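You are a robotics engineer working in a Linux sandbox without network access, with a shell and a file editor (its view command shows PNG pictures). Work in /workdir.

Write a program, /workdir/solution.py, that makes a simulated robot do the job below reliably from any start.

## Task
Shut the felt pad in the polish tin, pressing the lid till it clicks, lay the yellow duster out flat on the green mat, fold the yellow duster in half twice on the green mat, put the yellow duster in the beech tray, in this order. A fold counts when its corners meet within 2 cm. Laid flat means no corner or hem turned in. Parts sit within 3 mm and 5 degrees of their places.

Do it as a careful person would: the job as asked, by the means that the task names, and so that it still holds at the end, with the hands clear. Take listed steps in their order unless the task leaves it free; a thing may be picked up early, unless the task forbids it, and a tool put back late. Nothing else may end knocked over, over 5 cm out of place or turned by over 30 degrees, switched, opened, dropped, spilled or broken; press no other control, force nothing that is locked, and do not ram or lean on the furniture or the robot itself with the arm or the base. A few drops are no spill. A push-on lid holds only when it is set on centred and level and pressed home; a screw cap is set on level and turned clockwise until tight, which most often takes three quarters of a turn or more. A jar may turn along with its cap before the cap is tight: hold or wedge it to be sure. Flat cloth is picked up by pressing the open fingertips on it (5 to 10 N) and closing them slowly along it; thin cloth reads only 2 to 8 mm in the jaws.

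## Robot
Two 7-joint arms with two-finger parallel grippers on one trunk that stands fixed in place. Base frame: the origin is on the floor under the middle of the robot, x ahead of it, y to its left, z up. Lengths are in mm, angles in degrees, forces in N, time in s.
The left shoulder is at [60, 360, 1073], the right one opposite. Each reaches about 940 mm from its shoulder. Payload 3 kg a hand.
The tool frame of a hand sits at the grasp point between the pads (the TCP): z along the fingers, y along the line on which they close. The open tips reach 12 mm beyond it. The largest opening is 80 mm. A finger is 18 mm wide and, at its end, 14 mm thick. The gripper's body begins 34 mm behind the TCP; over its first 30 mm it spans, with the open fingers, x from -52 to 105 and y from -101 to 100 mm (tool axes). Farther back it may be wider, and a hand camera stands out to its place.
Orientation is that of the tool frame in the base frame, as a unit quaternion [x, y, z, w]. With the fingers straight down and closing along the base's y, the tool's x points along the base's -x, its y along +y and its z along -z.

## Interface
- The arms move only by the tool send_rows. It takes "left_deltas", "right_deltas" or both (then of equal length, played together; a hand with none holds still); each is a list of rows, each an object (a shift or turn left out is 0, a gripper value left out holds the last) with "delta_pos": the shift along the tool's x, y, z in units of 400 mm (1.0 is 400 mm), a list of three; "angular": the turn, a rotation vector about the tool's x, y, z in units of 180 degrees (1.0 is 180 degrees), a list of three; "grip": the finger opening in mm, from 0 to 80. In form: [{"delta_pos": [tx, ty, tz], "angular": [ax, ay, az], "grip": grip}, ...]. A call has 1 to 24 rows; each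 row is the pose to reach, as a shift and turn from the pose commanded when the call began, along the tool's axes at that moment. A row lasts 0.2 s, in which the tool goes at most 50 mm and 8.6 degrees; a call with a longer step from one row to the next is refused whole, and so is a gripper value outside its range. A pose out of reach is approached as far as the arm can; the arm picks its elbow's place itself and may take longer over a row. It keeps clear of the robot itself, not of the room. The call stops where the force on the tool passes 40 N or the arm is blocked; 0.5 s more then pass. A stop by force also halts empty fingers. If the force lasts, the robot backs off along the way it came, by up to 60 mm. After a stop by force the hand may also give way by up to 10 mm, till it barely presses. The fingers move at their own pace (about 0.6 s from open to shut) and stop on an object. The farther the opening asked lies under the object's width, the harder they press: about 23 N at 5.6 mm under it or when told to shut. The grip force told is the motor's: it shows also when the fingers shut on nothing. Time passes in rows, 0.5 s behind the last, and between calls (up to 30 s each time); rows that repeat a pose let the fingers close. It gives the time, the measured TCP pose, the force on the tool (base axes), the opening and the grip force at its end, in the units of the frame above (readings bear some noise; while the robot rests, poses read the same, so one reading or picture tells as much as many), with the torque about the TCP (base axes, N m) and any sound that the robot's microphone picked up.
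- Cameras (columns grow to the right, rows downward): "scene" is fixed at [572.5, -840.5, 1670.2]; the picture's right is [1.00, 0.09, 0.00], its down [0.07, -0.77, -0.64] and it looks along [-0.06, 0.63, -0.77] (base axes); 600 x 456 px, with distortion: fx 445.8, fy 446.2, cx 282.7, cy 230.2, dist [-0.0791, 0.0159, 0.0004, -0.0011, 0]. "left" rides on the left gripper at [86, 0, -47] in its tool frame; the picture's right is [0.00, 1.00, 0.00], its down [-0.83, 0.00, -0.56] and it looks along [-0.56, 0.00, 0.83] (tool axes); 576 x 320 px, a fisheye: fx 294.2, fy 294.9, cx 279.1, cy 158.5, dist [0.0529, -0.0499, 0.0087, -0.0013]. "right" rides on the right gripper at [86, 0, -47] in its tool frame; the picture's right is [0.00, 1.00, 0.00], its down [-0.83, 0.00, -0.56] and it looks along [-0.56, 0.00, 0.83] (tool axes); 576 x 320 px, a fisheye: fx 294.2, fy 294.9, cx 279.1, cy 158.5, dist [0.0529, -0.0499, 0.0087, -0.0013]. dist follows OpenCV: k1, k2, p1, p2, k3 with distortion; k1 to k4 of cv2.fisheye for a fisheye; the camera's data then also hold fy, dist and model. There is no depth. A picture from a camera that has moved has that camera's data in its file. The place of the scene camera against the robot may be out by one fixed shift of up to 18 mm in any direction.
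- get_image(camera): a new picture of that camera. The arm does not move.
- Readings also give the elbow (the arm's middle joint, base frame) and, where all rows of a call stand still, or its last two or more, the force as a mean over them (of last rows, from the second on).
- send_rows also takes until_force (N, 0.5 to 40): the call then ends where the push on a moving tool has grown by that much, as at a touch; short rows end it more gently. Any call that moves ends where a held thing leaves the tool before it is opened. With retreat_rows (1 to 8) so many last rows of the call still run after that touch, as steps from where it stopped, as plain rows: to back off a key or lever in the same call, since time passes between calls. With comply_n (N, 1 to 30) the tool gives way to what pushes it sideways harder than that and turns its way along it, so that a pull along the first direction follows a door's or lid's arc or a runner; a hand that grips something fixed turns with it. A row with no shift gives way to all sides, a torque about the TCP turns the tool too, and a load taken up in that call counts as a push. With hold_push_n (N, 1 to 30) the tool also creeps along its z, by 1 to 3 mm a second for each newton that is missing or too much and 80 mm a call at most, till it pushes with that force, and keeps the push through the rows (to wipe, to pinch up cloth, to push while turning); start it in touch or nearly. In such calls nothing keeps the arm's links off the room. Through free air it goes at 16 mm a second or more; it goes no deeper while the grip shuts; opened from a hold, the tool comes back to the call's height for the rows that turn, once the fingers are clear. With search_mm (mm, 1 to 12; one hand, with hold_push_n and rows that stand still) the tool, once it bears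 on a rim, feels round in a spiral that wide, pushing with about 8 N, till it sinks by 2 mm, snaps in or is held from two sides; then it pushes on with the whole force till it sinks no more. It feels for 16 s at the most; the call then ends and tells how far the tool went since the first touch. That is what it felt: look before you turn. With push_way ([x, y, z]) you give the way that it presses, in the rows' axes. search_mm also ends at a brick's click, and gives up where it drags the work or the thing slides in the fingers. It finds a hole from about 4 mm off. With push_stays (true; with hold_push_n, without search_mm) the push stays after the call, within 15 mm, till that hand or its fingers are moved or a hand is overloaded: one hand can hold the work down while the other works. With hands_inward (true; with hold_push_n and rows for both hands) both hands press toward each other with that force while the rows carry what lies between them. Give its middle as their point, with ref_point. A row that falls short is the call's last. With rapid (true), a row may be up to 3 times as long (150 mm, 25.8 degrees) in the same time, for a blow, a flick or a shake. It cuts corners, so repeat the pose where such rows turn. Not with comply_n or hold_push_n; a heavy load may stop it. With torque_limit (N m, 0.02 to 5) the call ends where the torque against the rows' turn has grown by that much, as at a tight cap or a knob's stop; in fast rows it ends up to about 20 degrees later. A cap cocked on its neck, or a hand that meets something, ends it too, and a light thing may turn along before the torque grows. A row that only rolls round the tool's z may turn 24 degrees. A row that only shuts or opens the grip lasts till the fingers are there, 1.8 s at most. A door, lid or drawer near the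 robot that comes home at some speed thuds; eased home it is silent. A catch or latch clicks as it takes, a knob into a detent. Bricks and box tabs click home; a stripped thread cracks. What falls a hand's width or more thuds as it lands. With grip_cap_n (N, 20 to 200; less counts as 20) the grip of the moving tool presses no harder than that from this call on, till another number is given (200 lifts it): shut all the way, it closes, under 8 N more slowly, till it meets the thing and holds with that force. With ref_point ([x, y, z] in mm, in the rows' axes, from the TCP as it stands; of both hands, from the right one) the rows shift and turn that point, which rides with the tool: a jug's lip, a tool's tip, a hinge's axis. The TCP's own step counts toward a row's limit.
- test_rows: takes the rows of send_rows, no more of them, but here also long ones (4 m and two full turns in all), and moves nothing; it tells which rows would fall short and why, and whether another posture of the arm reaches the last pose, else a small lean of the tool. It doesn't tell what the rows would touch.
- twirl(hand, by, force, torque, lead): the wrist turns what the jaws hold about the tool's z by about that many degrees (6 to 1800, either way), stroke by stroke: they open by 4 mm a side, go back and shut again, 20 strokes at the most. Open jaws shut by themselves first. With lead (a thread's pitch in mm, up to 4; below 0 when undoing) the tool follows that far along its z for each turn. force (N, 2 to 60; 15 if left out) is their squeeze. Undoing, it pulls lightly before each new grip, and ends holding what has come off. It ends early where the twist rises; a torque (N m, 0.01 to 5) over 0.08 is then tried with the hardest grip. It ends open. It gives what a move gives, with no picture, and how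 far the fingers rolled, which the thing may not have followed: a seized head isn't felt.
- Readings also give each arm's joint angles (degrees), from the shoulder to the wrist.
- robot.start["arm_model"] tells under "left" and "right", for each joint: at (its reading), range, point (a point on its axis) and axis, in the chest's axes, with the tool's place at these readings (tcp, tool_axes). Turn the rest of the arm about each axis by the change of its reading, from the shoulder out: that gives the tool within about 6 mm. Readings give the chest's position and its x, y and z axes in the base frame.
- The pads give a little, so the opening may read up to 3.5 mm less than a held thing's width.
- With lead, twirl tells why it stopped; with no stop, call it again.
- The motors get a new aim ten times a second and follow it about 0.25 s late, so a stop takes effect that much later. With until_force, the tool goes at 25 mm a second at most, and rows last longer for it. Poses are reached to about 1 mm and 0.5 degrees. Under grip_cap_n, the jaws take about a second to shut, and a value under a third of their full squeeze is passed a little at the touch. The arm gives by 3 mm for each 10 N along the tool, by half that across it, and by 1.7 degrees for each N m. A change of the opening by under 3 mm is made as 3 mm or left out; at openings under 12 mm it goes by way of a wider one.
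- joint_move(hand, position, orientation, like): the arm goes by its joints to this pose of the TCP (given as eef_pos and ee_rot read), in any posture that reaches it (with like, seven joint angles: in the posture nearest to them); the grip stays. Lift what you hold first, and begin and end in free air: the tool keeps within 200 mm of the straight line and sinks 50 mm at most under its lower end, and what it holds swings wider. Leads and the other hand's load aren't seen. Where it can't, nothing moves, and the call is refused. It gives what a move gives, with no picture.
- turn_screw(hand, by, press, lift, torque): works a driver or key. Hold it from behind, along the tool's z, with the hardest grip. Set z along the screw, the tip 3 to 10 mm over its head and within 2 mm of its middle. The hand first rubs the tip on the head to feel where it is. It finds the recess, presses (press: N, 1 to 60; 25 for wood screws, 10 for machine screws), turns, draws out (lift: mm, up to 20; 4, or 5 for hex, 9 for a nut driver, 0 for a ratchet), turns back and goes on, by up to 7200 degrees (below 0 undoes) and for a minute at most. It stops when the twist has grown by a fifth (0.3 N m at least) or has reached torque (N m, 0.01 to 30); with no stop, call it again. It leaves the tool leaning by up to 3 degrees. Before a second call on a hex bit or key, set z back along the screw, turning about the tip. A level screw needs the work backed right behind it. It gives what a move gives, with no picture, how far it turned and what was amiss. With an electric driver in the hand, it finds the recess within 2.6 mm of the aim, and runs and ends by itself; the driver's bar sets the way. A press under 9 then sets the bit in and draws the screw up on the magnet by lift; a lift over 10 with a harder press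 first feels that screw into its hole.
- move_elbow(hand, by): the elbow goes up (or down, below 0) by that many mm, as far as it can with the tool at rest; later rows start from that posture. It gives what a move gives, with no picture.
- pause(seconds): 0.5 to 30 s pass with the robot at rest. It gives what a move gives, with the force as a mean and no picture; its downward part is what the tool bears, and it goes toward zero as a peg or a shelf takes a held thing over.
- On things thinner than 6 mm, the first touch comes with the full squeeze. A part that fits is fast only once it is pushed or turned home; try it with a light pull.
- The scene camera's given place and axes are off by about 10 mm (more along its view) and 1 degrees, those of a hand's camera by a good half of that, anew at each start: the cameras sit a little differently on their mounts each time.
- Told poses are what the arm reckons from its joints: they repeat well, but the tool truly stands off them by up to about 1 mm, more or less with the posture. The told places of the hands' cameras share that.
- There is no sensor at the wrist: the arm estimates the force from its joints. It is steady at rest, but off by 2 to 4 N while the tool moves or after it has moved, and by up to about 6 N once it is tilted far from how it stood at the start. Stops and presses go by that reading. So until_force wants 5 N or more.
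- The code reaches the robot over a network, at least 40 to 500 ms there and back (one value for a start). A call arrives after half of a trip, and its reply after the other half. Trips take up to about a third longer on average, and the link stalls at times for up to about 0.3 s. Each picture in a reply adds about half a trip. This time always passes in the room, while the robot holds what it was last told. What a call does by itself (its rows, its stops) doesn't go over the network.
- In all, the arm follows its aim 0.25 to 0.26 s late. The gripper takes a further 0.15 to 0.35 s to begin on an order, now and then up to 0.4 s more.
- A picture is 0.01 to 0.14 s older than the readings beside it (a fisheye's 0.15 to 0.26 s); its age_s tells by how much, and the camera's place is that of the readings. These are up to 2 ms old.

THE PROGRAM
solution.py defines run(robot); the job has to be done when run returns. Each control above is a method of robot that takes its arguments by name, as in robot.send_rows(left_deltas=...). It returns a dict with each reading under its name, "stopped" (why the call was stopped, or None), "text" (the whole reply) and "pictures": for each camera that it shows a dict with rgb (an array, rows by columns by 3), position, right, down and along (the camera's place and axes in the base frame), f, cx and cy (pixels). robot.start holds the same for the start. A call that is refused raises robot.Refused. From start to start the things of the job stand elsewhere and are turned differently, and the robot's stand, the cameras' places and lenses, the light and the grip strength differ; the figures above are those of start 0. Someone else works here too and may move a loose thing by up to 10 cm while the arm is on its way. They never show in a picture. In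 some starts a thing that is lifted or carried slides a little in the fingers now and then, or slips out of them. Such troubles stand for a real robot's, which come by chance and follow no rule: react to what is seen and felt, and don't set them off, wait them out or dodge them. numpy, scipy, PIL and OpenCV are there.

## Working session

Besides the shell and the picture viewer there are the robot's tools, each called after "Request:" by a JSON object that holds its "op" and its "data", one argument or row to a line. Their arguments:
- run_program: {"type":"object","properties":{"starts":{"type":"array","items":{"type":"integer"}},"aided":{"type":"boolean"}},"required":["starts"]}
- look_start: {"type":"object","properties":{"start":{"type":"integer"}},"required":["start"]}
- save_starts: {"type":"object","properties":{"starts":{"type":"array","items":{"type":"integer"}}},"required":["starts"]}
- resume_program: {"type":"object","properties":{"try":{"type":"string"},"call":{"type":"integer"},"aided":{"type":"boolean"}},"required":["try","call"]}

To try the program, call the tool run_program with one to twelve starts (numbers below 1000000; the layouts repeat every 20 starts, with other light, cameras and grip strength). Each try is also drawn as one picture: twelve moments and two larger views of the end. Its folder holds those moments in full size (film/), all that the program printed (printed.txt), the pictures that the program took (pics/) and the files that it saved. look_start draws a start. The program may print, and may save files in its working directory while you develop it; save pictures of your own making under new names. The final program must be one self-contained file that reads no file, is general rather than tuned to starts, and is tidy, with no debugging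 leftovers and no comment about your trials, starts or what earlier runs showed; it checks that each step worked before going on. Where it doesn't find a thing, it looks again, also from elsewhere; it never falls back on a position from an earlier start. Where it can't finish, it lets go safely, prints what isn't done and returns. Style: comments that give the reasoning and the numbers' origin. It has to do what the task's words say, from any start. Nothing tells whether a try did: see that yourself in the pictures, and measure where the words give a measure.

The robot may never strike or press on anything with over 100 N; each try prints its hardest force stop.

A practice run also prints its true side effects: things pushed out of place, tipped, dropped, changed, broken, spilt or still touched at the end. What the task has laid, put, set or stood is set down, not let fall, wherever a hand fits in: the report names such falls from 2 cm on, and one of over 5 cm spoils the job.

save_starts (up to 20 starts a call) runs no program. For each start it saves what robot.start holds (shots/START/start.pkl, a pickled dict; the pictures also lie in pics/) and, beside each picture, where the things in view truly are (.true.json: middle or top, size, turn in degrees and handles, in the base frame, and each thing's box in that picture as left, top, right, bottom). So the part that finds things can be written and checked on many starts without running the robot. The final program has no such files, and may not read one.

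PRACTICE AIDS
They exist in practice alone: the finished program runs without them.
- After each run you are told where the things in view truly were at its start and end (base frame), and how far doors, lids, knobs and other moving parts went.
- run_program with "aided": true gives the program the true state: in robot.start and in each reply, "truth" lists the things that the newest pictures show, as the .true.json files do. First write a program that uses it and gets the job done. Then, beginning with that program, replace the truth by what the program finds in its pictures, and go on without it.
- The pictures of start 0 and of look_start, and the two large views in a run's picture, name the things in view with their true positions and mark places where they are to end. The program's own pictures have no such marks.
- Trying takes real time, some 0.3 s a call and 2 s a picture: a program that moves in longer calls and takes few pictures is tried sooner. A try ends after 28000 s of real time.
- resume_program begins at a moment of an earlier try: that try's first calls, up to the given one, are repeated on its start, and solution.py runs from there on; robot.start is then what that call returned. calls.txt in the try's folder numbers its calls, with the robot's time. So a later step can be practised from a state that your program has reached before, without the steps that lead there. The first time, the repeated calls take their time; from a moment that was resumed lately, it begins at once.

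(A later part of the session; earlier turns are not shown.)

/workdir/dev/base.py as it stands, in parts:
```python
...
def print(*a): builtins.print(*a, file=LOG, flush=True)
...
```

Request:
{"op": "run_program", "data": {
  "starts": [700,703,704,707,708,709,710,711,714,715,716,718]
}}

```text
start 700: the program ran to its end; ended at 505 s after 330 calls; force stops 0; side effects: none; picture: runs/148_start700/film.png
truly, at the start (base frame, mm): polish tin middle [829.0, -362.0, 760.0], turned -110.0 degrees; felt pad middle [712.0, -320.0, 749.0], turned -162.0 degrees; red tin lid middle [707.0, -505.0, 748.0], turned 169.0 degrees; yellow duster middle [519.0, 265.0, 761.0], its own corners [[399.0, 204.0, 761.0], [348.0, 266.0, 761.0], [642.0, 328.0, 749.0], [691.0, 262.0, 761.0]], 37% lying open; green mat top [538.0, -50.0, 740.0], turned -90.0 degrees; beech tray top [441.0, -396.0, 746.0], turned -89.0 degrees; polished walnut board middle [527.0, 191.0, 750.0], turned -87.0 degrees; beech tray middle [441.0, -396.0, 753.0], turned -89.0 degrees; raised ash panel middle [563.0, 435.0, 808.0], turned -90.0 degrees; oak end rail middle [418.0, 410.0, 750.0], turned -91.0 degrees; raised ash panel middle [633.0, 435.0, 808.0], turned -90.0 degrees
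truly, at the end (base frame, mm): polish tin middle [831.0, -361.0, 760.0], turned -110.0 degrees; red tin lid middle [831.0, -361.0, 778.0], turned 173.0 degrees; yellow duster middle [429.0, -399.0, 753.0], its own corners [[357.0, -466.0, 750.0], [351.0, -465.0, 747.0], [364.0, -469.0, 748.0], [368.0, -462.0, 747.0]], 25% lying open; green mat top [538.0, -50.0, 740.0], turned -90.0 degrees; beech tray top [439.0, -397.0, 746.0], turned -89.0 degrees; polished walnut board middle [528.0, 193.0, 750.0], turned -87.0 degrees; raised ash panel middle [563.0, 435.0, 808.0], turned -90.0 degrees; oak end rail middle [418.0, 410.0, 750.0], turned -91.0 degrees; raised ash panel middle [633.0, 435.0, 808.0], turned -90.0 degrees; beech tray middle [439.0, -397.0, 753.0], turned -89.0 degrees; oak double grooved rail middle [418.0, 480.0, 750.0], turned -88.0 degrees
Done.

start 703: the program ran to its end; ended at 585 s after 340 calls; force stops 1, the hardest at 40 N; side effects: none; picture: runs/148_start703/film.png
truly, at the start (base frame, mm): polish tin middle [797.0, -227.0, 760.0], turned -96.0 degrees; felt pad middle [684.0, -434.0, 749.0], turned 109.0 degrees; red tin lid middle [732.0, -544.0, 748.0], turned -136.0 degrees; yellow duster middle [570.0, 139.0, 765.0], its own corners [[476.0, 42.0, 761.0], [407.0, 86.0, 761.0], [666.0, 239.0, 774.0], [735.0, 188.0, 761.0]], 38% lying open; green mat top [538.0, -100.0, 740.0], turned -90.0 degrees; beech tray top [509.0, -421.0, 746.0], turned -93.0 degrees; beech tray middle [509.0, -421.0, 753.0], turned -93.0 degrees; polished walnut board middle [570.0, 139.0, 750.0], turned -69.0 degrees; raised ash panel middle [633.0, 385.0, 808.0], turned -90.0 degrees; raised ash panel middle [563.0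, 385.0, 808.0], turned -90.0 degrees; oak end rail middle [418.0, 360.0, 750.0], turned -91.0 degrees; oak double grooved rail middle [418.0, 430.0, 750.0], turned -88.0 degrees
truly, at the end (base frame, mm): polish tin middle [800.0, -227.0, 760.0], turned -96.0 degrees; red tin lid middle [800.0, -227.0, 778.0], turned -141.0 degrees; yellow duster middle [510.0, -420.0, 751.0], its own corners [[436.0, -491.0, 752.0], [431.0, -490.0, 749.0], [439.0, -494.0, 748.0], [440.0, -485.0, 747.0]], 27% lying open; green mat top [538.0, -100.0, 740.0], turned -90.0 degrees; beech tray top [509.0, -422.0, 746.0], turned -93.0 degrees; polished walnut board middle [569.0, 166.0, 750.0], turned -76.0 degrees; raised ash panel middle [563.0, 385.0, 808.0], turned -90.0 degrees; oak end rail middle [418.0, 360.0, 750.0], turned -91.0 degrees; raised ash panel middle [633.0, 385.0, 808.0], turned -90.0 degrees; beech tray middle [509.0, -422.0, 753.0], turned -93.0 degrees; oak double grooved rail middle [418.0, 430.0, 750.0], turned -88.0 degrees
Done.

start 704: the program ran to its end; ended at 522 s after 336 calls; force stops 0; side effects: none; picture: runs/148_start704/film.png
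truly, at the start (base frame, mm): polish tin middle [816.0, -485.0, 760.0], turned -64.0 degrees; felt pad middle [892.0, -272.0, 749.0], turned 143.0 degrees; red tin lid middle [689.0, -585.0, 748.0], turned 69.0 degrees; yellow duster middle [569.0, 218.0, 755.0], its own corners [[449.0, 163.0, 741.0], [399.0, 227.0, 741.0], [692.0, 274.0, 743.0], [737.0, 204.0, 753.0]], 38% lying open; green mat top [588.0, -100.0, 740.0], turned -90.0 degrees; beech tray top [566.0, -324.0, 746.0], turned -69.0 degrees; beech tray middle [566.0, -324.0, 753.0], turned -69.0 degrees; polished walnut board middle [705.0, 117.0, 750.0], turned -109.0 degrees; raised ash panel middle [613.0, 385.0, 808.0], turned -90.0 degrees; raised ash panel middle [683.0, 385.0, 808.0], turned -90.0 degrees; oak end rail middle [468.0, 360.0, 750.0], turned -91.0 degrees
truly, at the end (base frame, mm): polish tin middle [818.0, -486.0, 760.0], turned -64.0 degrees; red tin lid middle [818.0, -486.0, 778.0], turned 69.0 degrees; yellow duster middle [567.0, -321.0, 751.0], its own corners [[527.0, -415.0, 752.0], [523.0, -419.0, 750.0], [537.0, -420.0, 748.0], [533.0, -410.0, 747.0]], 27% lying open; green mat top [588.0, -100.0, 740.0], turned -90.0 degrees; beech tray top [566.0, -324.0, 746.0], turned -69.0 degrees; raised ash panel middle [613.0, 385.0, 808.0], turned -90.0 degrees; oak end rail middle [468.0, 360.0, 750.0], turned -91.0 degrees; polished walnut board middle [708.0, 155.0, 750.0], turned -100.0 degrees; raised ash panel middle [683.0, 385.0, 808.0], turned -90.0 degrees; oak double grooved rail middle [468.0, 430.0, 750.0], turned -88.0 degrees; beech tray middle [566.0, -324.0, 753.0], turned -69.0 degrees; oak end rail middle [468.0, 500.0, 750.0], turned -85.0 degrees
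Done.

start 707: the program ran to its end; ended at 511 s after 334 calls; force stops 0; side effects: none; picture: runs/148_start707/film.png
truly, at the start (base frame, mm): polish tin middle [642.0, -272.0, 760.0], turned -67.0 degrees; felt pad middle [783.0, -171.0, 749.0], turned 77.0 degrees; red tin lid middle [829.0, -429.0, 748.0], turned -153.0 degrees; yellow duster middle [524.0, 240.0, 765.0], its own corners [[401.0, 184.0, 761.0], [354.0, 247.0, 759.0], [649.0, 301.0, 774.0], [696.0, 228.0, 761.0]], 37% lying open; green mat top [538.0, -50.0, 740.0], turned -90.0 degrees; beech tray top [449.0, -334.0, 746.0], turned -82.0 degrees; polished walnut board middle [555.0, 231.0, 750.0], turned -93.0 degrees; raised ash panel middle [563.0, 435.0, 808.0], turned -90.0 degrees; raised ash panel middle [633.0, 435.0, 808.0], turned -90.0 degrees; oak end rail middle [418.0, 410.0, 750.0], turned -91.0 degrees; oak double grooved rail middle [418.0, 480.0, 750.0], turned -88.0 degrees; beech tray middle [449.0, -334.0, 753.0], turned -82.0 degrees
truly, at the end (base frame, mm): polish tin middle [641.0, -269.0, 760.0], turned -67.0 degrees; red tin lid middle [641.0, -269.0, 778.0], turned -147.0 degrees; yellow duster middle [447.0, -334.0, 751.0], its own corners [[384.0, -414.0, 753.0], [379.0, -415.0, 751.0], [381.0, -417.0, 749.0], [383.0, -413.0, 747.0]], 27% lying open; green mat top [538.0, -50.0, 740.0], turned -90.0 degrees; beech tray top [449.0, -334.0, 746.0], turned -82.0 degrees; polished walnut board middle [555.0, 231.0, 750.0], turned -93.0 degrees; raised ash panel middle [563.0, 435.0, 808.0], turned -90.0 degrees; oak end rail middle [418.0, 410.0, 750.0], turned -91.0 degrees; raised ash panel middle [633.0, 435.0, 808.0], turned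 -90.0 degrees; beech tray middle [449.0, -334.0, 753.0], turned -82.0 degrees; oak double grooved rail middle [418.0, 480.0, 750.0], turned -88.0 degrees
Done.

start 708: the program ran to its end; ended at 632 s after 332 calls; force stops 0; side effects: none; picture: runs/148_start708/film.png
truly, at the start (base frame, mm): polish tin middle [658.0, -255.0, 760.0], turned 92.0 degrees; felt pad middle [835.0, -171.0, 749.0], turned -136.0 degrees; red tin lid middle [684.0, -372.0, 748.0], turned 119.0 degrees; yellow duster middle [528.0, 341.0, 765.0], its own corners [[409.0, 275.0, 761.0], [357.0, 336.0, 760.0], [648.0, 410.0, 774.0], [700.0, 341.0, 761.0]], 37% lying open; green mat top [538.0, 50.0, 740.0], turned -90.0 degrees; beech tray top [474.0, -224.0, 746.0], turned -101.0 degrees; polished walnut board middle [559.0, 340.0, 750.0], turned -97.0 degrees; raised ash panel middle [563.0, 535.0, 808.0], turned -90.0 degrees; raised ash panel middle [633.0, 535.0, 808.0], turned -90.0 degrees; oak end rail middle [418.0, 510.0, 750.0], turned -91.0 degrees
truly, at the end (base frame, mm): polish tin middle [658.0, -256.0, 760.0], turned 92.0 degrees; red tin lid middle [658.0, -256.0, 778.0], turned 112.0 degrees; yellow duster middle [472.0, -226.0, 751.0], its own corners [[389.0, -281.0, 751.0], [380.0, -276.0, 750.0], [383.0, -281.0, 747.0], [383.0, -270.0, 747.0]], 27% lying open; green mat top [538.0, 50.0, 740.0], turned -90.0 degrees; beech tray top [475.0, -225.0, 746.0], turned -101.0 degrees; polished walnut board middle [559.0, 340.0, 750.0], turned -97.0 degrees; raised ash panel middle [563.0, 535.0, 808.0], turned -90.0 degrees; oak end rail middle [418.0, 510.0, 750.0], turned -91.0 degrees; raised ash panel middle [633.0, 535.0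, 808.0], turned -90.0 degrees; beech tray middle [475.0, -225.0, 753.0], turned -101.0 degrees; oak double grooved rail middle [418.0, 580.0, 750.0], turned -88.0 degrees
Done.

start 709: the program ran to its end; ended at 562 s after 351 calls; force stops 0; side effects: none; picture: runs/148_start709/film.png
truly, at the start (base frame, mm): polish tin middle [825.0, -203.0, 760.0], turned 124.0 degrees; felt pad middle [877.0, -328.0, 749.0], turned 42.0 degrees; red tin lid middle [808.0, -505.0, 748.0], turned -78.0 degrees; yellow duster middle [567.0, 180.0, 759.0], its own corners [[451.0, 121.0, 741.0], [397.0, 184.0, 741.0], [690.0, 242.0, 772.0], [739.0, 171.0, 761.0]], 37% lying open; green mat top [588.0, -100.0, 740.0], turned -90.0 degrees; beech tray top [521.0, -360.0, 746.0], turned -72.0 degrees; beech tray middle [521.0, -360.0, 753.0], turned -72.0 degrees; raised ash panel middle [613.0, 385.0, 808.0], turned -90.0 degrees; polished walnut board middle [701.0, 149.0, 750.0], turned -95.0 degrees; oak end rail middle [468.0, 360.0, 750.0], turned -91.0 degrees; raised ash panel middle [683.0, 385.0, 808.0], turned -90.0 degrees; oak double grooved rail middle [468.0, 430.0, 750.0], turned -88.0 degrees
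truly, at the end (base frame, mm): polish tin middle [826.0, -203.0, 760.0], turned 124.0 degrees; red tin lid middle [826.0, -203.0, 778.0], turned -75.0 degrees; yellow duster middle [523.0, -359.0, 751.0], its own corners [[475.0, -453.0, 752.0], [470.0, -454.0, 749.0], [483.0, -452.0, 748.0], [481.0, -447.0, 747.0]], 27% lying open; green mat top [588.0, -100.0, 740.0], turned -90.0 degrees; beech tray top [523.0, -359.0, 746.0], turned -72.0 degrees; polished walnut board middle [701.0, 149.0, 750.0], turned -95.0 degrees; oak end rail middle [468.0, 360.0, 750.0], turned -91.0 degrees; raised ash panel middle [613.0, 385.0, 808.0], turned -90.0 degrees; beech tray middle [523.0, -359.0, 753.0], turned -72.0 degrees; raised ash panel middle [683.0, 385.0, 808.0], turned -90.0 degrees; oak double grooved rail middle [468.0, 430.0, 750.0], turned -88.0 degrees
Done.

start 710: the program ran to its end; ended at 511 s after 336 calls; force stops 0; side effects: none; picture: runs/148_start710/film.png
truly, at the start (base frame, mm): polish tin middle [582.0, -373.0, 760.0], turned -51.0 degrees; felt pad middle [704.0, -296.0, 749.0], turned -123.0 degrees; red tin lid middle [756.0, -383.0, 748.0], turned 90.0 degrees; yellow duster middle [467.0, 292.0, 764.0], its own corners [[344.0, 233.0, 761.0], [296.0, 299.0, 759.0], [591.0, 354.0, 770.0], [639.0, 282.0, 761.0]], 37% lying open; green mat top [488.0, 0.0, 740.0], turned -90.0 degrees; beech tray top [407.0, -306.0, 746.0], turned -89.0 degrees; polished walnut board middle [490.0, 244.0, 750.0], turned -93.0 degrees; raised ash panel middle [583.0, 485.0, 808.0], turned -90.0 degrees; raised ash panel middle [513.0, 485.0, 808.0], turned -90.0 degrees; oak end rail middle [368.0, 460.0, 750.0], turned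 -91.0 degrees
truly, at the end (base frame, mm): polish tin middle [583.0, -373.0, 760.0], turned -51.0 degrees; red tin lid middle [583.0, -373.0, 778.0], turned 91.0 degrees; yellow duster middle [406.0, -310.0, 751.0], its own corners [[333.0, -383.0, 752.0], [329.0, -381.0, 749.0], [331.0, -383.0, 748.0], [332.0, -377.0, 747.0]], 26% lying open; green mat top [488.0, 0.0, 740.0], turned -90.0 degrees; beech tray top [407.0, -307.0, 746.0], turned -89.0 degrees; polished walnut board middle [490.0, 244.0, 750.0], turned -93.0 degrees; raised ash panel middle [513.0, 485.0, 808.0], turned -90.0 degrees; beech tray middle [407.0, -307.0, 753.0], turned -89.0 degrees; raised ash panel middle [583.0, 485.0, 808.0], turned -90.0 degrees; oak end rail middle [368.0, 460.0, 750.0], turned -91.0 degrees; oak double grooved rail middle [368.0, 530.0, 750.0], turned -88.0 degrees
Done.

start 711: the program ran to its end; ended at 530 s after 326 calls; force stops 0; side effects: none; picture: runs/148_start711/film.png
truly, at the start (base frame, mm): polish tin middle [725.0, -276.0, 760.0], turned 112.0 degrees; felt pad middle [642.0, -276.0, 749.0], turned 106.0 degrees; red tin lid middle [712.0, -372.0, 748.0], turned -146.0 degrees; yellow duster middle [521.0, 235.0, 763.0], its own corners [[398.0, 184.0, 753.0], [355.0, 250.0, 741.0], [648.0, 290.0, 773.0], [692.0, 215.0, 761.0]], 37% lying open; green mat top [538.0, -50.0, 740.0], turned -90.0 degrees; beech tray top [448.0, -391.0, 746.0], turned -90.0 degrees; polished walnut board middle [597.0, 223.0, 750.0], turned -93.0 degrees; beech tray middle [448.0, -391.0, 753.0], turned -90.0 degrees; raised ash panel middle [633.0, 435.0, 808.0], turned -90.0 degrees; raised ash panel middle [563.0, 435.0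, 808.0], turned -90.0 degrees
truly, at the end (base frame, mm): polish tin middle [726.0, -275.0, 760.0], turned 111.0 degrees; red tin lid middle [726.0, -275.0, 778.0], turned -148.0 degrees; yellow duster middle [448.0, -387.0, 751.0], its own corners [[377.0, -460.0, 752.0], [372.0, -462.0, 749.0], [376.0, -463.0, 749.0], [380.0, -455.0, 747.0]], 27% lying open; green mat top [538.0, -50.0, 740.0], turned -90.0 degrees; beech tray top [448.0, -391.0, 746.0], turned -90.0 degrees; polished walnut board middle [597.0, 223.0, 750.0], turned -93.0 degrees; raised ash panel middle [563.0, 435.0, 808.0], turned -90.0 degrees; oak end rail middle [418.0, 410.0, 750.0], turned -91.0 degrees; raised ash panel middle [633.0, 435.0, 808.0], turned -90.0 degrees; beech tray middle [448.0, -391.0, 753.0], turned -90.0 degrees; oak double grooved rail middle [418.0, 480.0, 750.0], turned -88.0 degrees; oak end rail middle [418.0, 550.0, 750.0], turned -85.0 degrees
Done.

start 714: the program ran to its end; ended at 605 s after 335 calls; force stops 0; side effects: none; picture: runs/148_start714/film.png
truly, at the start (base frame, mm): polish tin middle [737.0, -304.0, 760.0], turned -5.0 degrees; felt pad middle [654.0, -307.0, 749.0], turned 3.0 degrees; red tin lid middle [792.0, -419.0, 748.0], turned -10.0 degrees; yellow duster middle [570.0, 238.0, 758.0], its own corners [[451.0, 179.0, 760.0], [400.0, 233.0, 741.0], [691.0, 305.0, 763.0], [742.0, 235.0, 761.0]], 36% lying open; green mat top [588.0, -50.0, 740.0], turned -90.0 degrees; beech tray top [494.0, -393.0, 746.0], turned -88.0 degrees; polished walnut board middle [652.0, 173.0, 750.0], turned -73.0 degrees; beech tray middle [494.0, -393.0, 753.0], turned -88.0 degrees; raised ash panel middle [613.0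, 435.0, 808.0], turned -90.0 degrees; oak end rail middle [468.0, 410.0, 750.0], turned -91.0 degrees; raised ash panel middle [683.0, 435.0, 808.0], turned -90.0 degrees; oak double grooved rail middle [468.0, 480.0, 750.0], turned -88.0 degrees
truly, at the end (base frame, mm): polish tin middle [739.0, -305.0, 760.0], turned -5.0 degrees; red tin lid middle [739.0, -305.0, 778.0], turned -9.0 degrees; yellow duster middle [489.0, -391.0, 753.0], its own corners [[423.0, -466.0, 750.0], [417.0, -464.0, 748.0], [432.0, -466.0, 748.0], [433.0, -458.0, 747.0]], 25% lying open; green mat top [588.0, -50.0, 740.0], turned -90.0 degrees; beech tray top [493.0, -394.0, 746.0], turned -88.0 degrees; polished walnut board middle [651.0, 204.0, 750.0], turned -80.0 degrees; oak end rail middle [468.0, 410.0, 750.0], turned -91.0 degrees; raised ash panel middle [613.0, 435.0, 808.0], turned -90.0 degrees; beech tray middle [493.0, -394.0, 753.0], turned -88.0 degrees; raised ash panel middle [683.0, 435.0, 808.0], turned -90.0 degrees; oak double grooved rail middle [468.0, 480.0, 750.0], turned -88.0 degrees
Done.

start 715: the program ran to its end; ended at 533 s after 335 calls; force stops 0; side effects: none; picture: runs/148_start715/film.png
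truly, at the start (base frame, mm): polish tin middle [742.0, -420.0, 760.0], turned 54.0 degrees; felt pad middle [679.0, -532.0, 749.0], turned -67.0 degrees; red tin lid middle [745.0, -297.0, 748.0], turned -9.0 degrees; yellow duster middle [474.0, 195.0, 761.0], its own corners [[357.0, 127.0, 761.0], [303.0, 185.0, 761.0], [591.0, 265.0, 748.0], [645.0, 203.0, 760.0]], 37% lying open; green mat top [488.0, -100.0, 740.0], turned -90.0 degrees; beech tray top [456.0, -313.0, 746.0], turned -101.0 degrees; polished walnut board middle [459.0, 125.0, 750.0], turned -84.0 degrees; beech tray middle [456.0, -313.0, 753.0], turned -101.0 degrees; raised ash panel middle [513.0, 385.0, 808.0], turned -90.0 degrees; raised ash panel middle [583.0, 385.0, 808.0], turned -90.0 degrees; oak end rail middle [368.0, 360.0, 750.0], turned -91.0 degrees
truly, at the end (base frame, mm): polish tin middle [744.0, -419.0, 760.0], turned 55.0 degrees; red tin lid middle [744.0, -419.0, 778.0], turned -9.0 degrees; yellow duster middle [447.0, -306.0, 751.0], its own corners [[366.0, -368.0, 752.0], [358.0, -364.0, 751.0], [369.0, -373.0, 748.0], [371.0, -364.0, 747.0]], 27% lying open; green mat top [488.0, -100.0, 740.0], turned -90.0 degrees; beech tray top [456.0, -313.0, 746.0], turned -101.0 degrees; polished walnut board middle [462.0, 142.0, 750.0], turned -87.0 degrees; raised ash panel middle [513.0, 385.0, 808.0], turned -90.0 degrees; raised ash panel middle [583.0, 385.0, 808.0], turned -90.0 degrees; oak end rail middle [368.0, 360.0, 750.0], turned -91.0 degrees; beech tray middle [456.0, -313.0, 753.0], turned -101.0 degrees; oak double grooved rail middle [368.0, 430.0, 750.0], turned -88.0 degrees; oak end rail middle [368.0, 500.0, 750.0], turned -85.0 degrees
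Done.

start 716: the program ran to its end; ended at 495 s after 330 calls; force stops 0; side effects: none; picture: runs/148_start716/film.png
truly, at the start (base frame, mm): polish tin middle [648.0, -215.0, 760.0], turned -13.0 degrees; felt pad middle [780.0, -264.0, 749.0], turned -86.0 degrees; red tin lid middle [673.0, -340.0, 748.0], turned -44.0 degrees; yellow duster middle [518.0, 285.0, 759.0], its own corners [[402.0, 223.0, 741.0], [348.0, 291.0, 741.0], [641.0, 346.0, 773.0], [689.0, 275.0, 761.0]], 37% lying open; green mat top [538.0, 0.0, 740.0], turned -90.0 degrees; beech tray top [455.0, -246.0, 746.0], turned -99.0 degrees; beech tray middle [455.0, -246.0, 753.0], turned -99.0 degrees; polished walnut board middle [659.0, 307.0, 750.0], turned -94.0 degrees; raised ash panel middle [563.0, 485.0, 808.0], turned -90.0 degrees; raised ash panel middle [633.0, 485.0, 808.0], turned -90.0 degrees; oak end rail middle [418.0, 460.0, 750.0], turned -91.0 degrees
truly, at the end (base frame, mm): polish tin middle [649.0, -216.0, 760.0], turned -12.0 degrees; red tin lid middle [649.0, -216.0, 778.0], turned -39.0 degrees; yellow duster middle [452.0, -246.0, 751.0], its own corners [[372.0, -309.0, 752.0], [366.0, -307.0, 750.0], [367.0, -310.0, 748.0], [371.0, -303.0, 747.0]], 27% lying open; green mat top [538.0, 0.0, 740.0], turned -90.0 degrees; beech tray top [457.0, -248.0, 746.0], turned -99.0 degrees; raised ash panel middle [563.0, 485.0, 808.0], turned -90.0 degrees; polished walnut board middle [659.0, 307.0, 750.0], turned -94.0 degrees; oak end rail middle [418.0, 460.0, 750.0], turned -91.0 degrees; raised ash panel middle [633.0, 485.0, 808.0], turned -90.0 degrees; beech tray middle [457.0, -248.0, 753.0], turned -99.0 degrees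; oak double grooved rail middle [418.0, 530.0, 750.0], turned -88.0 degrees; oak end rail middle [418.0, 600.0, 750.0], turned -85.0 degrees
Done.

start 718: the program ran to its end; ended at 578 s after 328 calls; force stops 0; side effects: none; picture: runs/148_start718/film.png
truly, at the start (base frame, mm): polish tin middle [766.0, -279.0, 760.0], turned -110.0 degrees; felt pad middle [866.0, -291.0, 749.0], turned 103.0 degrees; red tin lid middle [770.0, -468.0, 748.0], turned -6.0 degrees; yellow duster middle [572.0, 242.0, 764.0], its own corners [[452.0, 180.0, 761.0], [408.0, 244.0, 743.0], [694.0, 307.0, 773.0], [745.0, 236.0, 761.0]], 37% lying open; green mat top [588.0, -50.0, 740.0], turned -90.0 degrees; beech tray top [537.0, -312.0, 746.0], turned -89.0 degrees; polished walnut board middle [618.0, 250.0, 750.0], turned -80.0 degrees; raised ash panel middle [613.0, 435.0, 808.0], turned -90.0 degrees; oak end rail middle [468.0, 410.0, 750.0], turned -91.0 degrees; raised ash panel middle [683.0, 435.0, 808.0], turned -90.0 degrees; oak double grooved rail middle [468.0, 480.0, 750.0], turned -88.0 degrees
truly, at the end (base frame, mm): polish tin middle [768.0, -279.0, 760.0], turned -110.0 degrees; red tin lid middle [768.0, -279.0, 778.0], turned -2.0 degrees; yellow duster middle [528.0, -309.0, 754.0], its own corners [[467.0, -385.0, 751.0], [463.0, -385.0, 750.0], [461.0, -387.0, 748.0], [460.0, -380.0, 747.0]], 25% lying open; green mat top [588.0, -50.0, 740.0], turned -90.0 degrees; beech tray top [536.0, -313.0, 746.0], turned -89.0 degrees; polished walnut board middle [618.0, 250.0, 750.0], turned -80.0 degrees; oak end rail middle [468.0, 410.0, 750.0], turned -91.0 degrees; raised ash panel middle [613.0, 435.0, 808.0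], turned -90.0 degrees; beech tray middle [536.0, -313.0, 753.0], turned -89.0 degrees; raised ash panel middle [683.0, 435.0, 808.0], turned -90.0 degrees; oak double grooved rail middle [468.0, 480.0, 750.0], turned -88.0 degrees; oak end rail middle [468.0, 550.0, 750.0], turned -85.0 degrees
Done.
```

```bash
cd /workdir; python - <<'EOF'
import numpy as np, itertools
C={700:[[357,-466,750],[351,-465,747],[364,-469,748],[368,-462,747]],
703:[[436,-491,752],[431,-490,749],[439,-494,748],[440,-485,747]],
704:[[527,-415,752],[523,-419,750],[537,-420,748],[533,-410,747]],
707:[[384,-414,753],[379,-415,751],[381,-417,749],[383,-413,747]],
708:[[389,-281,751],[380,-276,750],[383,-281,747],[383,-270,747]],
709:[[475,-453,752],[470,-454,749],[483,-452,748],[481,-447,747]],
710:[[333,-383,752],[329,-381,749],[331,-383,748],[332,-377,747]],
711:[[377,-460,752],[372,-462,749],[376,-463,749],[380,-455,747]],
714:[[423,-466,750],[417,-464,748],[432,-466,748],[433,-458,747]],
715:[[366,-368,752],[358,-364,751],[369,-373,748],[371,-364,747]],
716:[[372,-309,752],[366,-307,750],[367,-310,748],[371,-303,747]],
718:[[467,-385,751],[463,-385,750],[461,-387,748],[460,-380,747]]}
for s,c in C.items():
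    c=np.array(c,float); print(s, round(max(np.linalg.norm(a-b) for a,b in itertools.combinations(c,2)),1))
EOF
cat dev/audit.py; python dev/audit.py 148; grep -n -i "stop" runs/148_start703/calls.txt | head -20; for d in runs/148_start*; do echo $d $(grep -c -i click $d/calls.txt) $(cat $d/printed.txt | tr '\n' ' '); done
```

```text
700 17.3
703 10.5
704 14.2
707 6.2
708 13.2
709 13.2
710 7.9
711 10.8
714 17.1
715 14.5
716 8.1
718 9.5
"""python dev/audit.py RUN... : contact sheet of flat / fold 1 / fold 2 / tray from the pictures of unaided tries"""
import sys,glob,json,os,cv2,numpy as np
from PIL import Image
exec(open('/workdir/final_v076.py').read())
def load(f):
    j=json.load(open(f[:-4]+'.json')); j['rgb']=np.array(Image.open(f).convert('RGB')); j.setdefault('f',j.get('fx')); return j
rows=[]
for d in sorted(d for r in sys.argv[1:] for d in glob.glob(f'/workdir/runs/{r}_start*')):
    fs=[f for f in sorted(glob.glob(d+'/pics/*.png')) if not os.path.basename(f).startswith('000')]
    hand=lambda f:f[:-4].split('_')[-1]
    white={hand(f):bench_white(load(f)['rgb']) for f in fs[:2]}
    pics=[(hand(f),Picture(load(f),white[hand(f)],np.zeros(6))) for f in fs[:12]]
    mount,mat,miss=calibrate(pics,find_mat([p for _,p in pics[:2]],550*X,450))
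    seq=[]
    for f in fs[22:]:
        p=Picture(load(f),white[hand(f)],mount[hand(f)])
        if p.origin[2]<BENCH+330: continue
        o=find_duster(p,mat.centre,3)
        if o is not None: seq.append((f,p,o,area(o)/CLOTH**2))
    i=max(k for k,s in enumerate(seq) if s[3]>0.9)
    j=next(k for k in range(i+1,len(seq)) if seq[k][3]<0.33)
    tiles=[];txt=os.path.basename(d)
    for n,k in enumerate((i,i+1,j,len(seq)-1)):
        f,p,o,a=seq[k]; c=corners_of(o); b=Box.around(o)
        g=plane(mat.centre if n<3 else b.centre,230,BENCH+3,460/155)[:156,:156]
        tiles.append(np.uint8(np.clip(np.nan_to_num(p.colour(g))*1.25,0,255)))
        sides=np.linalg.norm(c-np.roll(c,1,0),axis=1)
        txt+=f' | {a:.2f} sides {np.int_(sides).tolist()}'+(f' inmat {-max(map(mat.gap,c)):.0f}' if n<3 else '')
    print(txt)
    t=np.hstack(tiles); cv2.putText(t,d[-3:],(2,12),0,0.45,(255,0,0),1); rows.append(t)
if len(rows)%2: rows.append(rows[0]*0)
Image.fromarray(np.vstack([np.hstack(rows[k:k+2]) for k in range(0,len(rows),2)])).save('/workdir/viz/audit.png')
148_start700 | 0.99 sides [301, 304, 309, 303] inmat 22 | 0.51 sides [310, 151, 309, 150] inmat 20 | 0.26 sides [162, 145, 154, 154] inmat 56 | 0.21 sides [133, 150, 124, 150]
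148_start703 | 1.01 sides [303, 306, 306, 304] inmat 18 | 0.52 sides [315, 151, 310, 150] inmat 16 | 0.26 sides [162, 145, 150, 154] inmat 62 | 0.27 sides [156, 162, 157, 148]
148_start704 | 1.00 sides [303, 304, 309, 304] inmat 18 | 0.51 sides [312, 154, 310, 150] inmat 18 | 0.27 sides [158, 141, 150, 154] inmat 64 | 0.28 sides [152, 161, 161, 150]
148_start707 | 1.01 sides [304, 304, 310, 303] inmat 36 | 0.52 sides [312, 153, 310, 150] inmat 27 | 0.26 sides [159, 153, 155, 151] inmat 50 | 0.28 sides [158, 154, 161, 158]
148_start708 | 1.01 sides [303, 306, 307, 304] inmat 34 | 0.52 sides [315, 153, 309, 151] inmat 28 | 0.27 sides [159, 151, 151, 156] inmat 103 | 0.28 sides [153, 156, 160, 154]
148_start709 | 0.99 sides [301, 304, 310, 301] inmat 16 | 0.51 sides [312, 151, 309, 150] inmat 20 | 0.26 sides [162, 142, 153, 156] inmat 62 | 0.27 sides [156, 161, 161, 150]
148_start710 | 1.00 sides [303, 306, 309, 303] inmat 20 | 0.52 sides [313, 153, 309, 148] inmat 19 | 0.26 sides [159, 153, 154, 153] inmat 99 | 0.28 sides [160, 154, 162, 157]
148_start711 | 1.00 sides [303, 304, 307, 304] inmat 43 | 0.52 sides [313, 153, 310, 150] inmat 34 | 0.27 sides [157, 154, 150, 153] inmat 48 | 0.24 sides [142, 165, 141, 151]
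148_start714 | 0.99 sides [301, 306, 303, 304] inmat 18 | 0.51 sides [312, 153, 307, 148] inmat 18 | 0.26 sides [163, 147, 153, 157] inmat 58 | 0.23 sides [135, 150, 139, 150]
148_start715 | 0.99 sides [303, 306, 307, 300] inmat 13 | 0.51 sides [313, 151, 310, 145] inmat 14 | 0.26 sides [160, 144, 147, 154] inmat 63 | 0.28 sides [152, 161, 165, 147]
148_start716 | 1.00 sides [303, 309, 307, 303] inmat 30 | 0.52 sides [312, 154, 310, 150] inmat 22 | 0.26 sides [158, 151, 156, 153] inmat 99 | 0.28 sides [158, 154, 162, 156]
148_start718 | 1.02 sides [306, 306, 307, 303] inmat 32 | 0.52 sides [315, 154, 307, 150] inmat 26 | 0.27 sides [159, 151, 153, 151] inmat 48 | 0.27 sides [153, 151, 163, 134]
runs/148_start700 0 Done.
runs/148_start703 0 Done.
runs/148_start704 0 Done.
runs/148_start707 0 Done.
runs/148_start708 0 Done.
runs/148_start709 0 Done.
runs/148_start710 0 Done.
runs/148_start711 0 Done.
runs/148_start714 0 Done.
runs/148_start715 0 Done.
runs/148_start716 0 Done.
runs/148_start718 0 Done.
```

View /workdir/viz/audit.png

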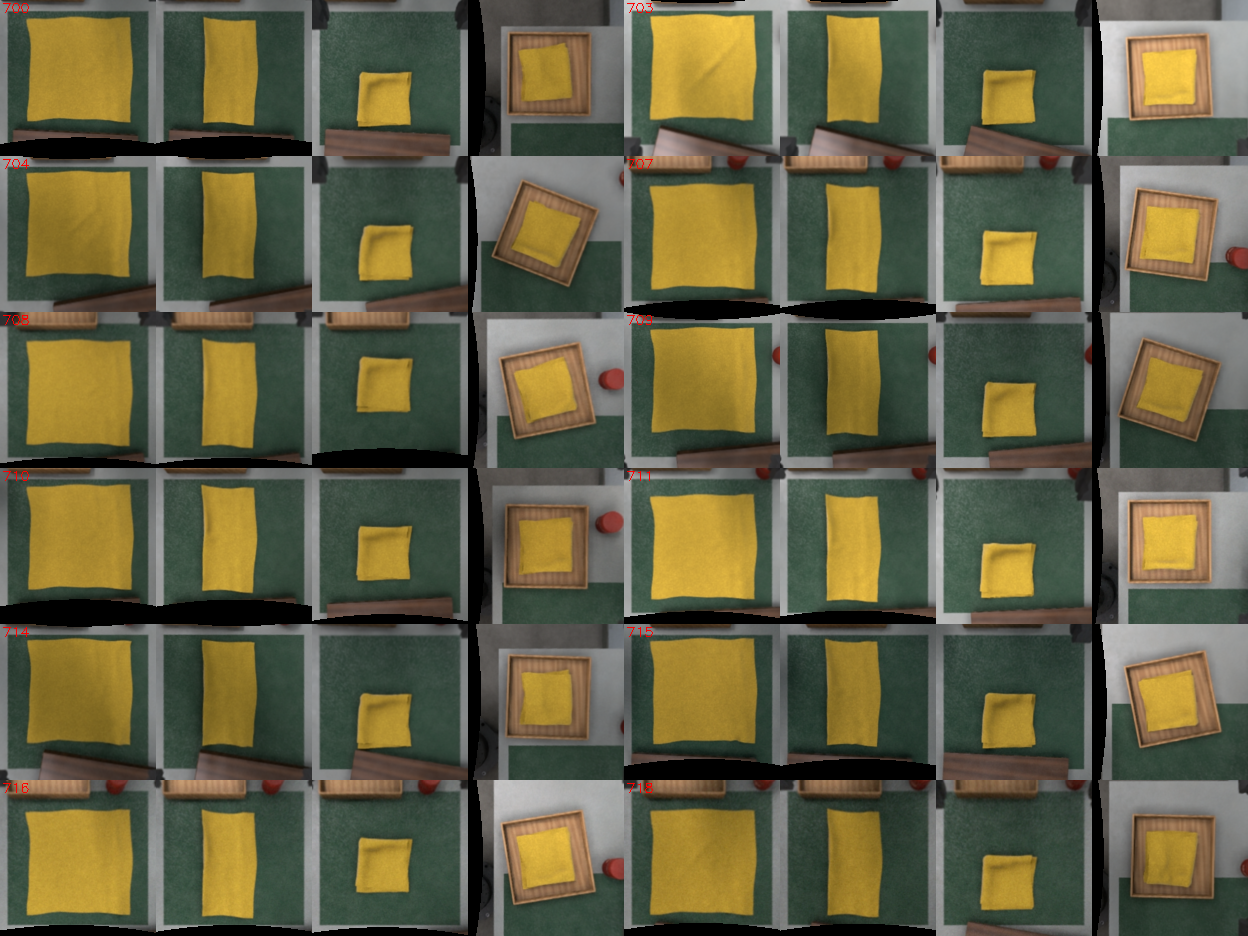

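```bash
cd /workdir; cmp solution.py final_v148.py && echo same; grep -nE "open\(|pickle|truth|np\.load|imread|imwrite|\.save\(" solution.py | head; grep -n "print(" solution.py; ls runs/148_start703; head -5 runs/148_start703/calls.txt; for d in runs/148_start*; do echo "$d: $(grep -iE 'force|left the tool|slip|thud|blocked' $d/calls.txt | grep -viE 'until_force' | head -4 | cut -c1-200 | tr '\n' ';')"; done; echo; for s in 700 703 709; do echo $s; awk '{print}' runs/148_start$s/calls.txt | sed -n 1,400p | cut -c1-90 | grep -c get_image; done
```

```text
same
1154:            # A hem that droops looks shorter from above than it is; the far end then tells the truth.
877:                print(f'Trying again: {trouble}.')
1221:                print(f'Going on from how the duster lies: {trouble}.')
1310:                print('Trying again: the first fold is uneven.')
1414:            print(f'Stopped: {trouble}. Not done: ' + ', '.join(name for name, _ in steps[index:]) + '.')
1419:                print(f'Could not tidy up: {trouble}.')
1421:    print('Done.')
calls.txt
film
film.png
pics
printed.txt
solution.py
1 2.4 s send_rows
2 3.7 s pause
3 3.9 s get_image
4 5.3 s pause
5 5.5 s get_image
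runs/148_start700: 
runs/148_start703: 
runs/148_start704: 
runs/148_start707: 
runs/148_start708: 
runs/148_start709: 
runs/148_start710: 
runs/148_start711: 
runs/148_start714: 
runs/148_start715: 
runs/148_start716: 
runs/148_start718: 

700
49
703
49
709
51
```

View /workdir/runs/148_start703/film.png

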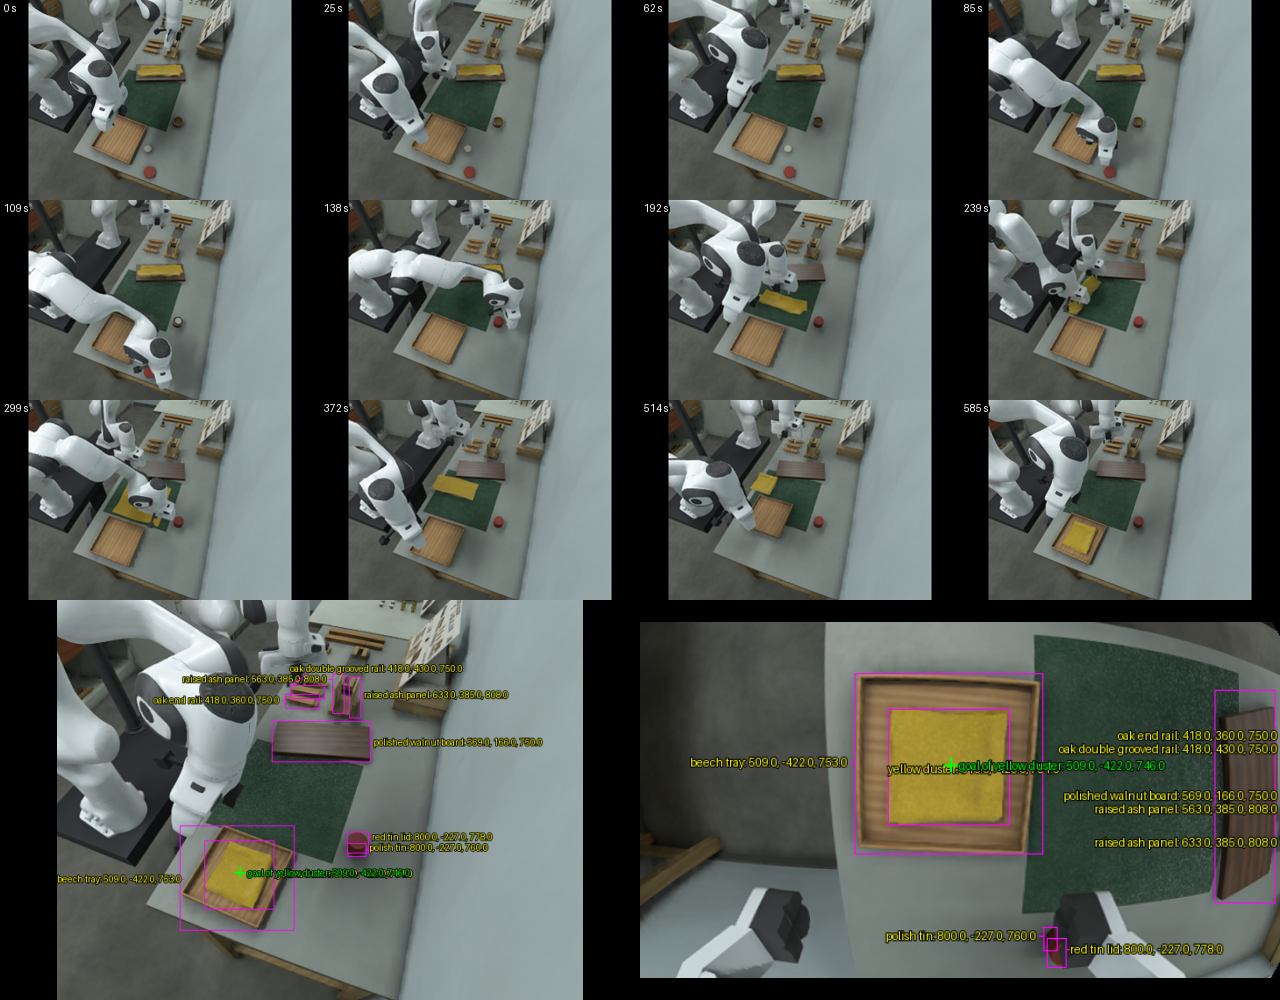

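View /workdir/runs/148_start709/film.png

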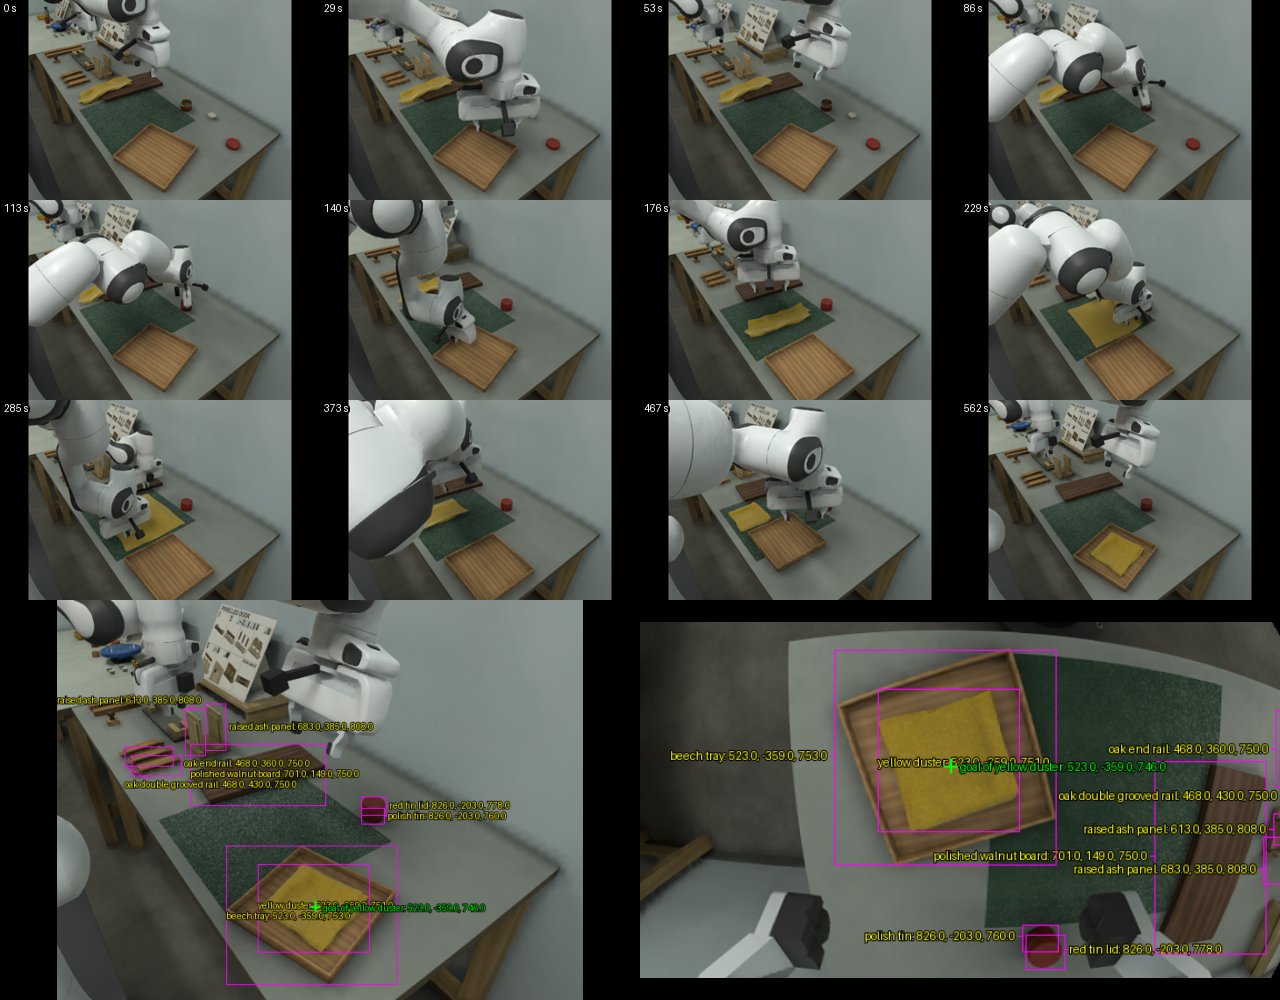

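```bash
cd /workdir; grep -n "def make_room" -A32 solution.py | cut -c1-190; grep -n -i "click" solution.py | cut -c1-170
```

```text
986:    def make_room(self):
987-        """Board and tray overlap the mat. Choose a lane for the duster between them and clear its right side.
988-
989-        The duster sweeps 175 mm to either side of the lane. Within these bounds of the lane it lies wholly
990-        on the mat, and the board need never be pushed by more than the 5 cm that are allowed."""
991-        board = self.see_board()
992-        self.lane = self.mat.centre + np.clip(board.corners()[:, 1].min() - self.mat.centre[1] - 175, -30, 15) * Y
993-        # A wrist gets stuck within 230 mm of its shoulder, so hems are hooked as near the robot's middle as lane and mat allow.
994-        self.hem_line = np.clip(20, self.lane[1] - 25, min(self.lane[1] + 85, self.mat.centre[1] + 115))
995-        tray, tin = self.see_tray(), self.places['tin']
996-        swept = Box(self.lane, 0, 350, 330)
997-        for spot in [tin] + [tin + far * heading(way) for far in range(20, 201, 20) for way in (-90, -45, 0)]:
998-            clear = swept.gap(spot) > LID_RADIUS and (spot is tin or (
999-                tray.gap(spot) > 60 and self.grasp_at('tin', spot, GRASPS['tin'], 0) and spot[1] > self.mat.centre[1] - 460))
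1000-            moves = clear and self.plan_tray_moves(tray, spot)
1001-            if moves:
1002-                break
1003-        else:
1004-            raise Unfinished('there is no room for the duster')
1005-        out, *self.tray_moves = moves
1006-        if spot is not tin:
1007-            self.tin_home = tin
1008-            self.carry_tin(spot)
1009-        if out:
1010-            self.tray_way_home = out[-2::-1] + [tray]
1011-            self.slide_tray(out)
1012-
1013-    def put_back(self):
1014-        if self.tray_way_home:
1015-            route, self.tray_way_home = self.tray_way_home, []
1016-            self.slide_tray(route)
1017-        if self.tin_home is not None:
1018-            place, self.tin_home = self.tin_home, None
931:            if 'snap' in self.arms.heard or 'click' in self.arms.heard:
934:            raise Unfinished('the lid did not click')
```

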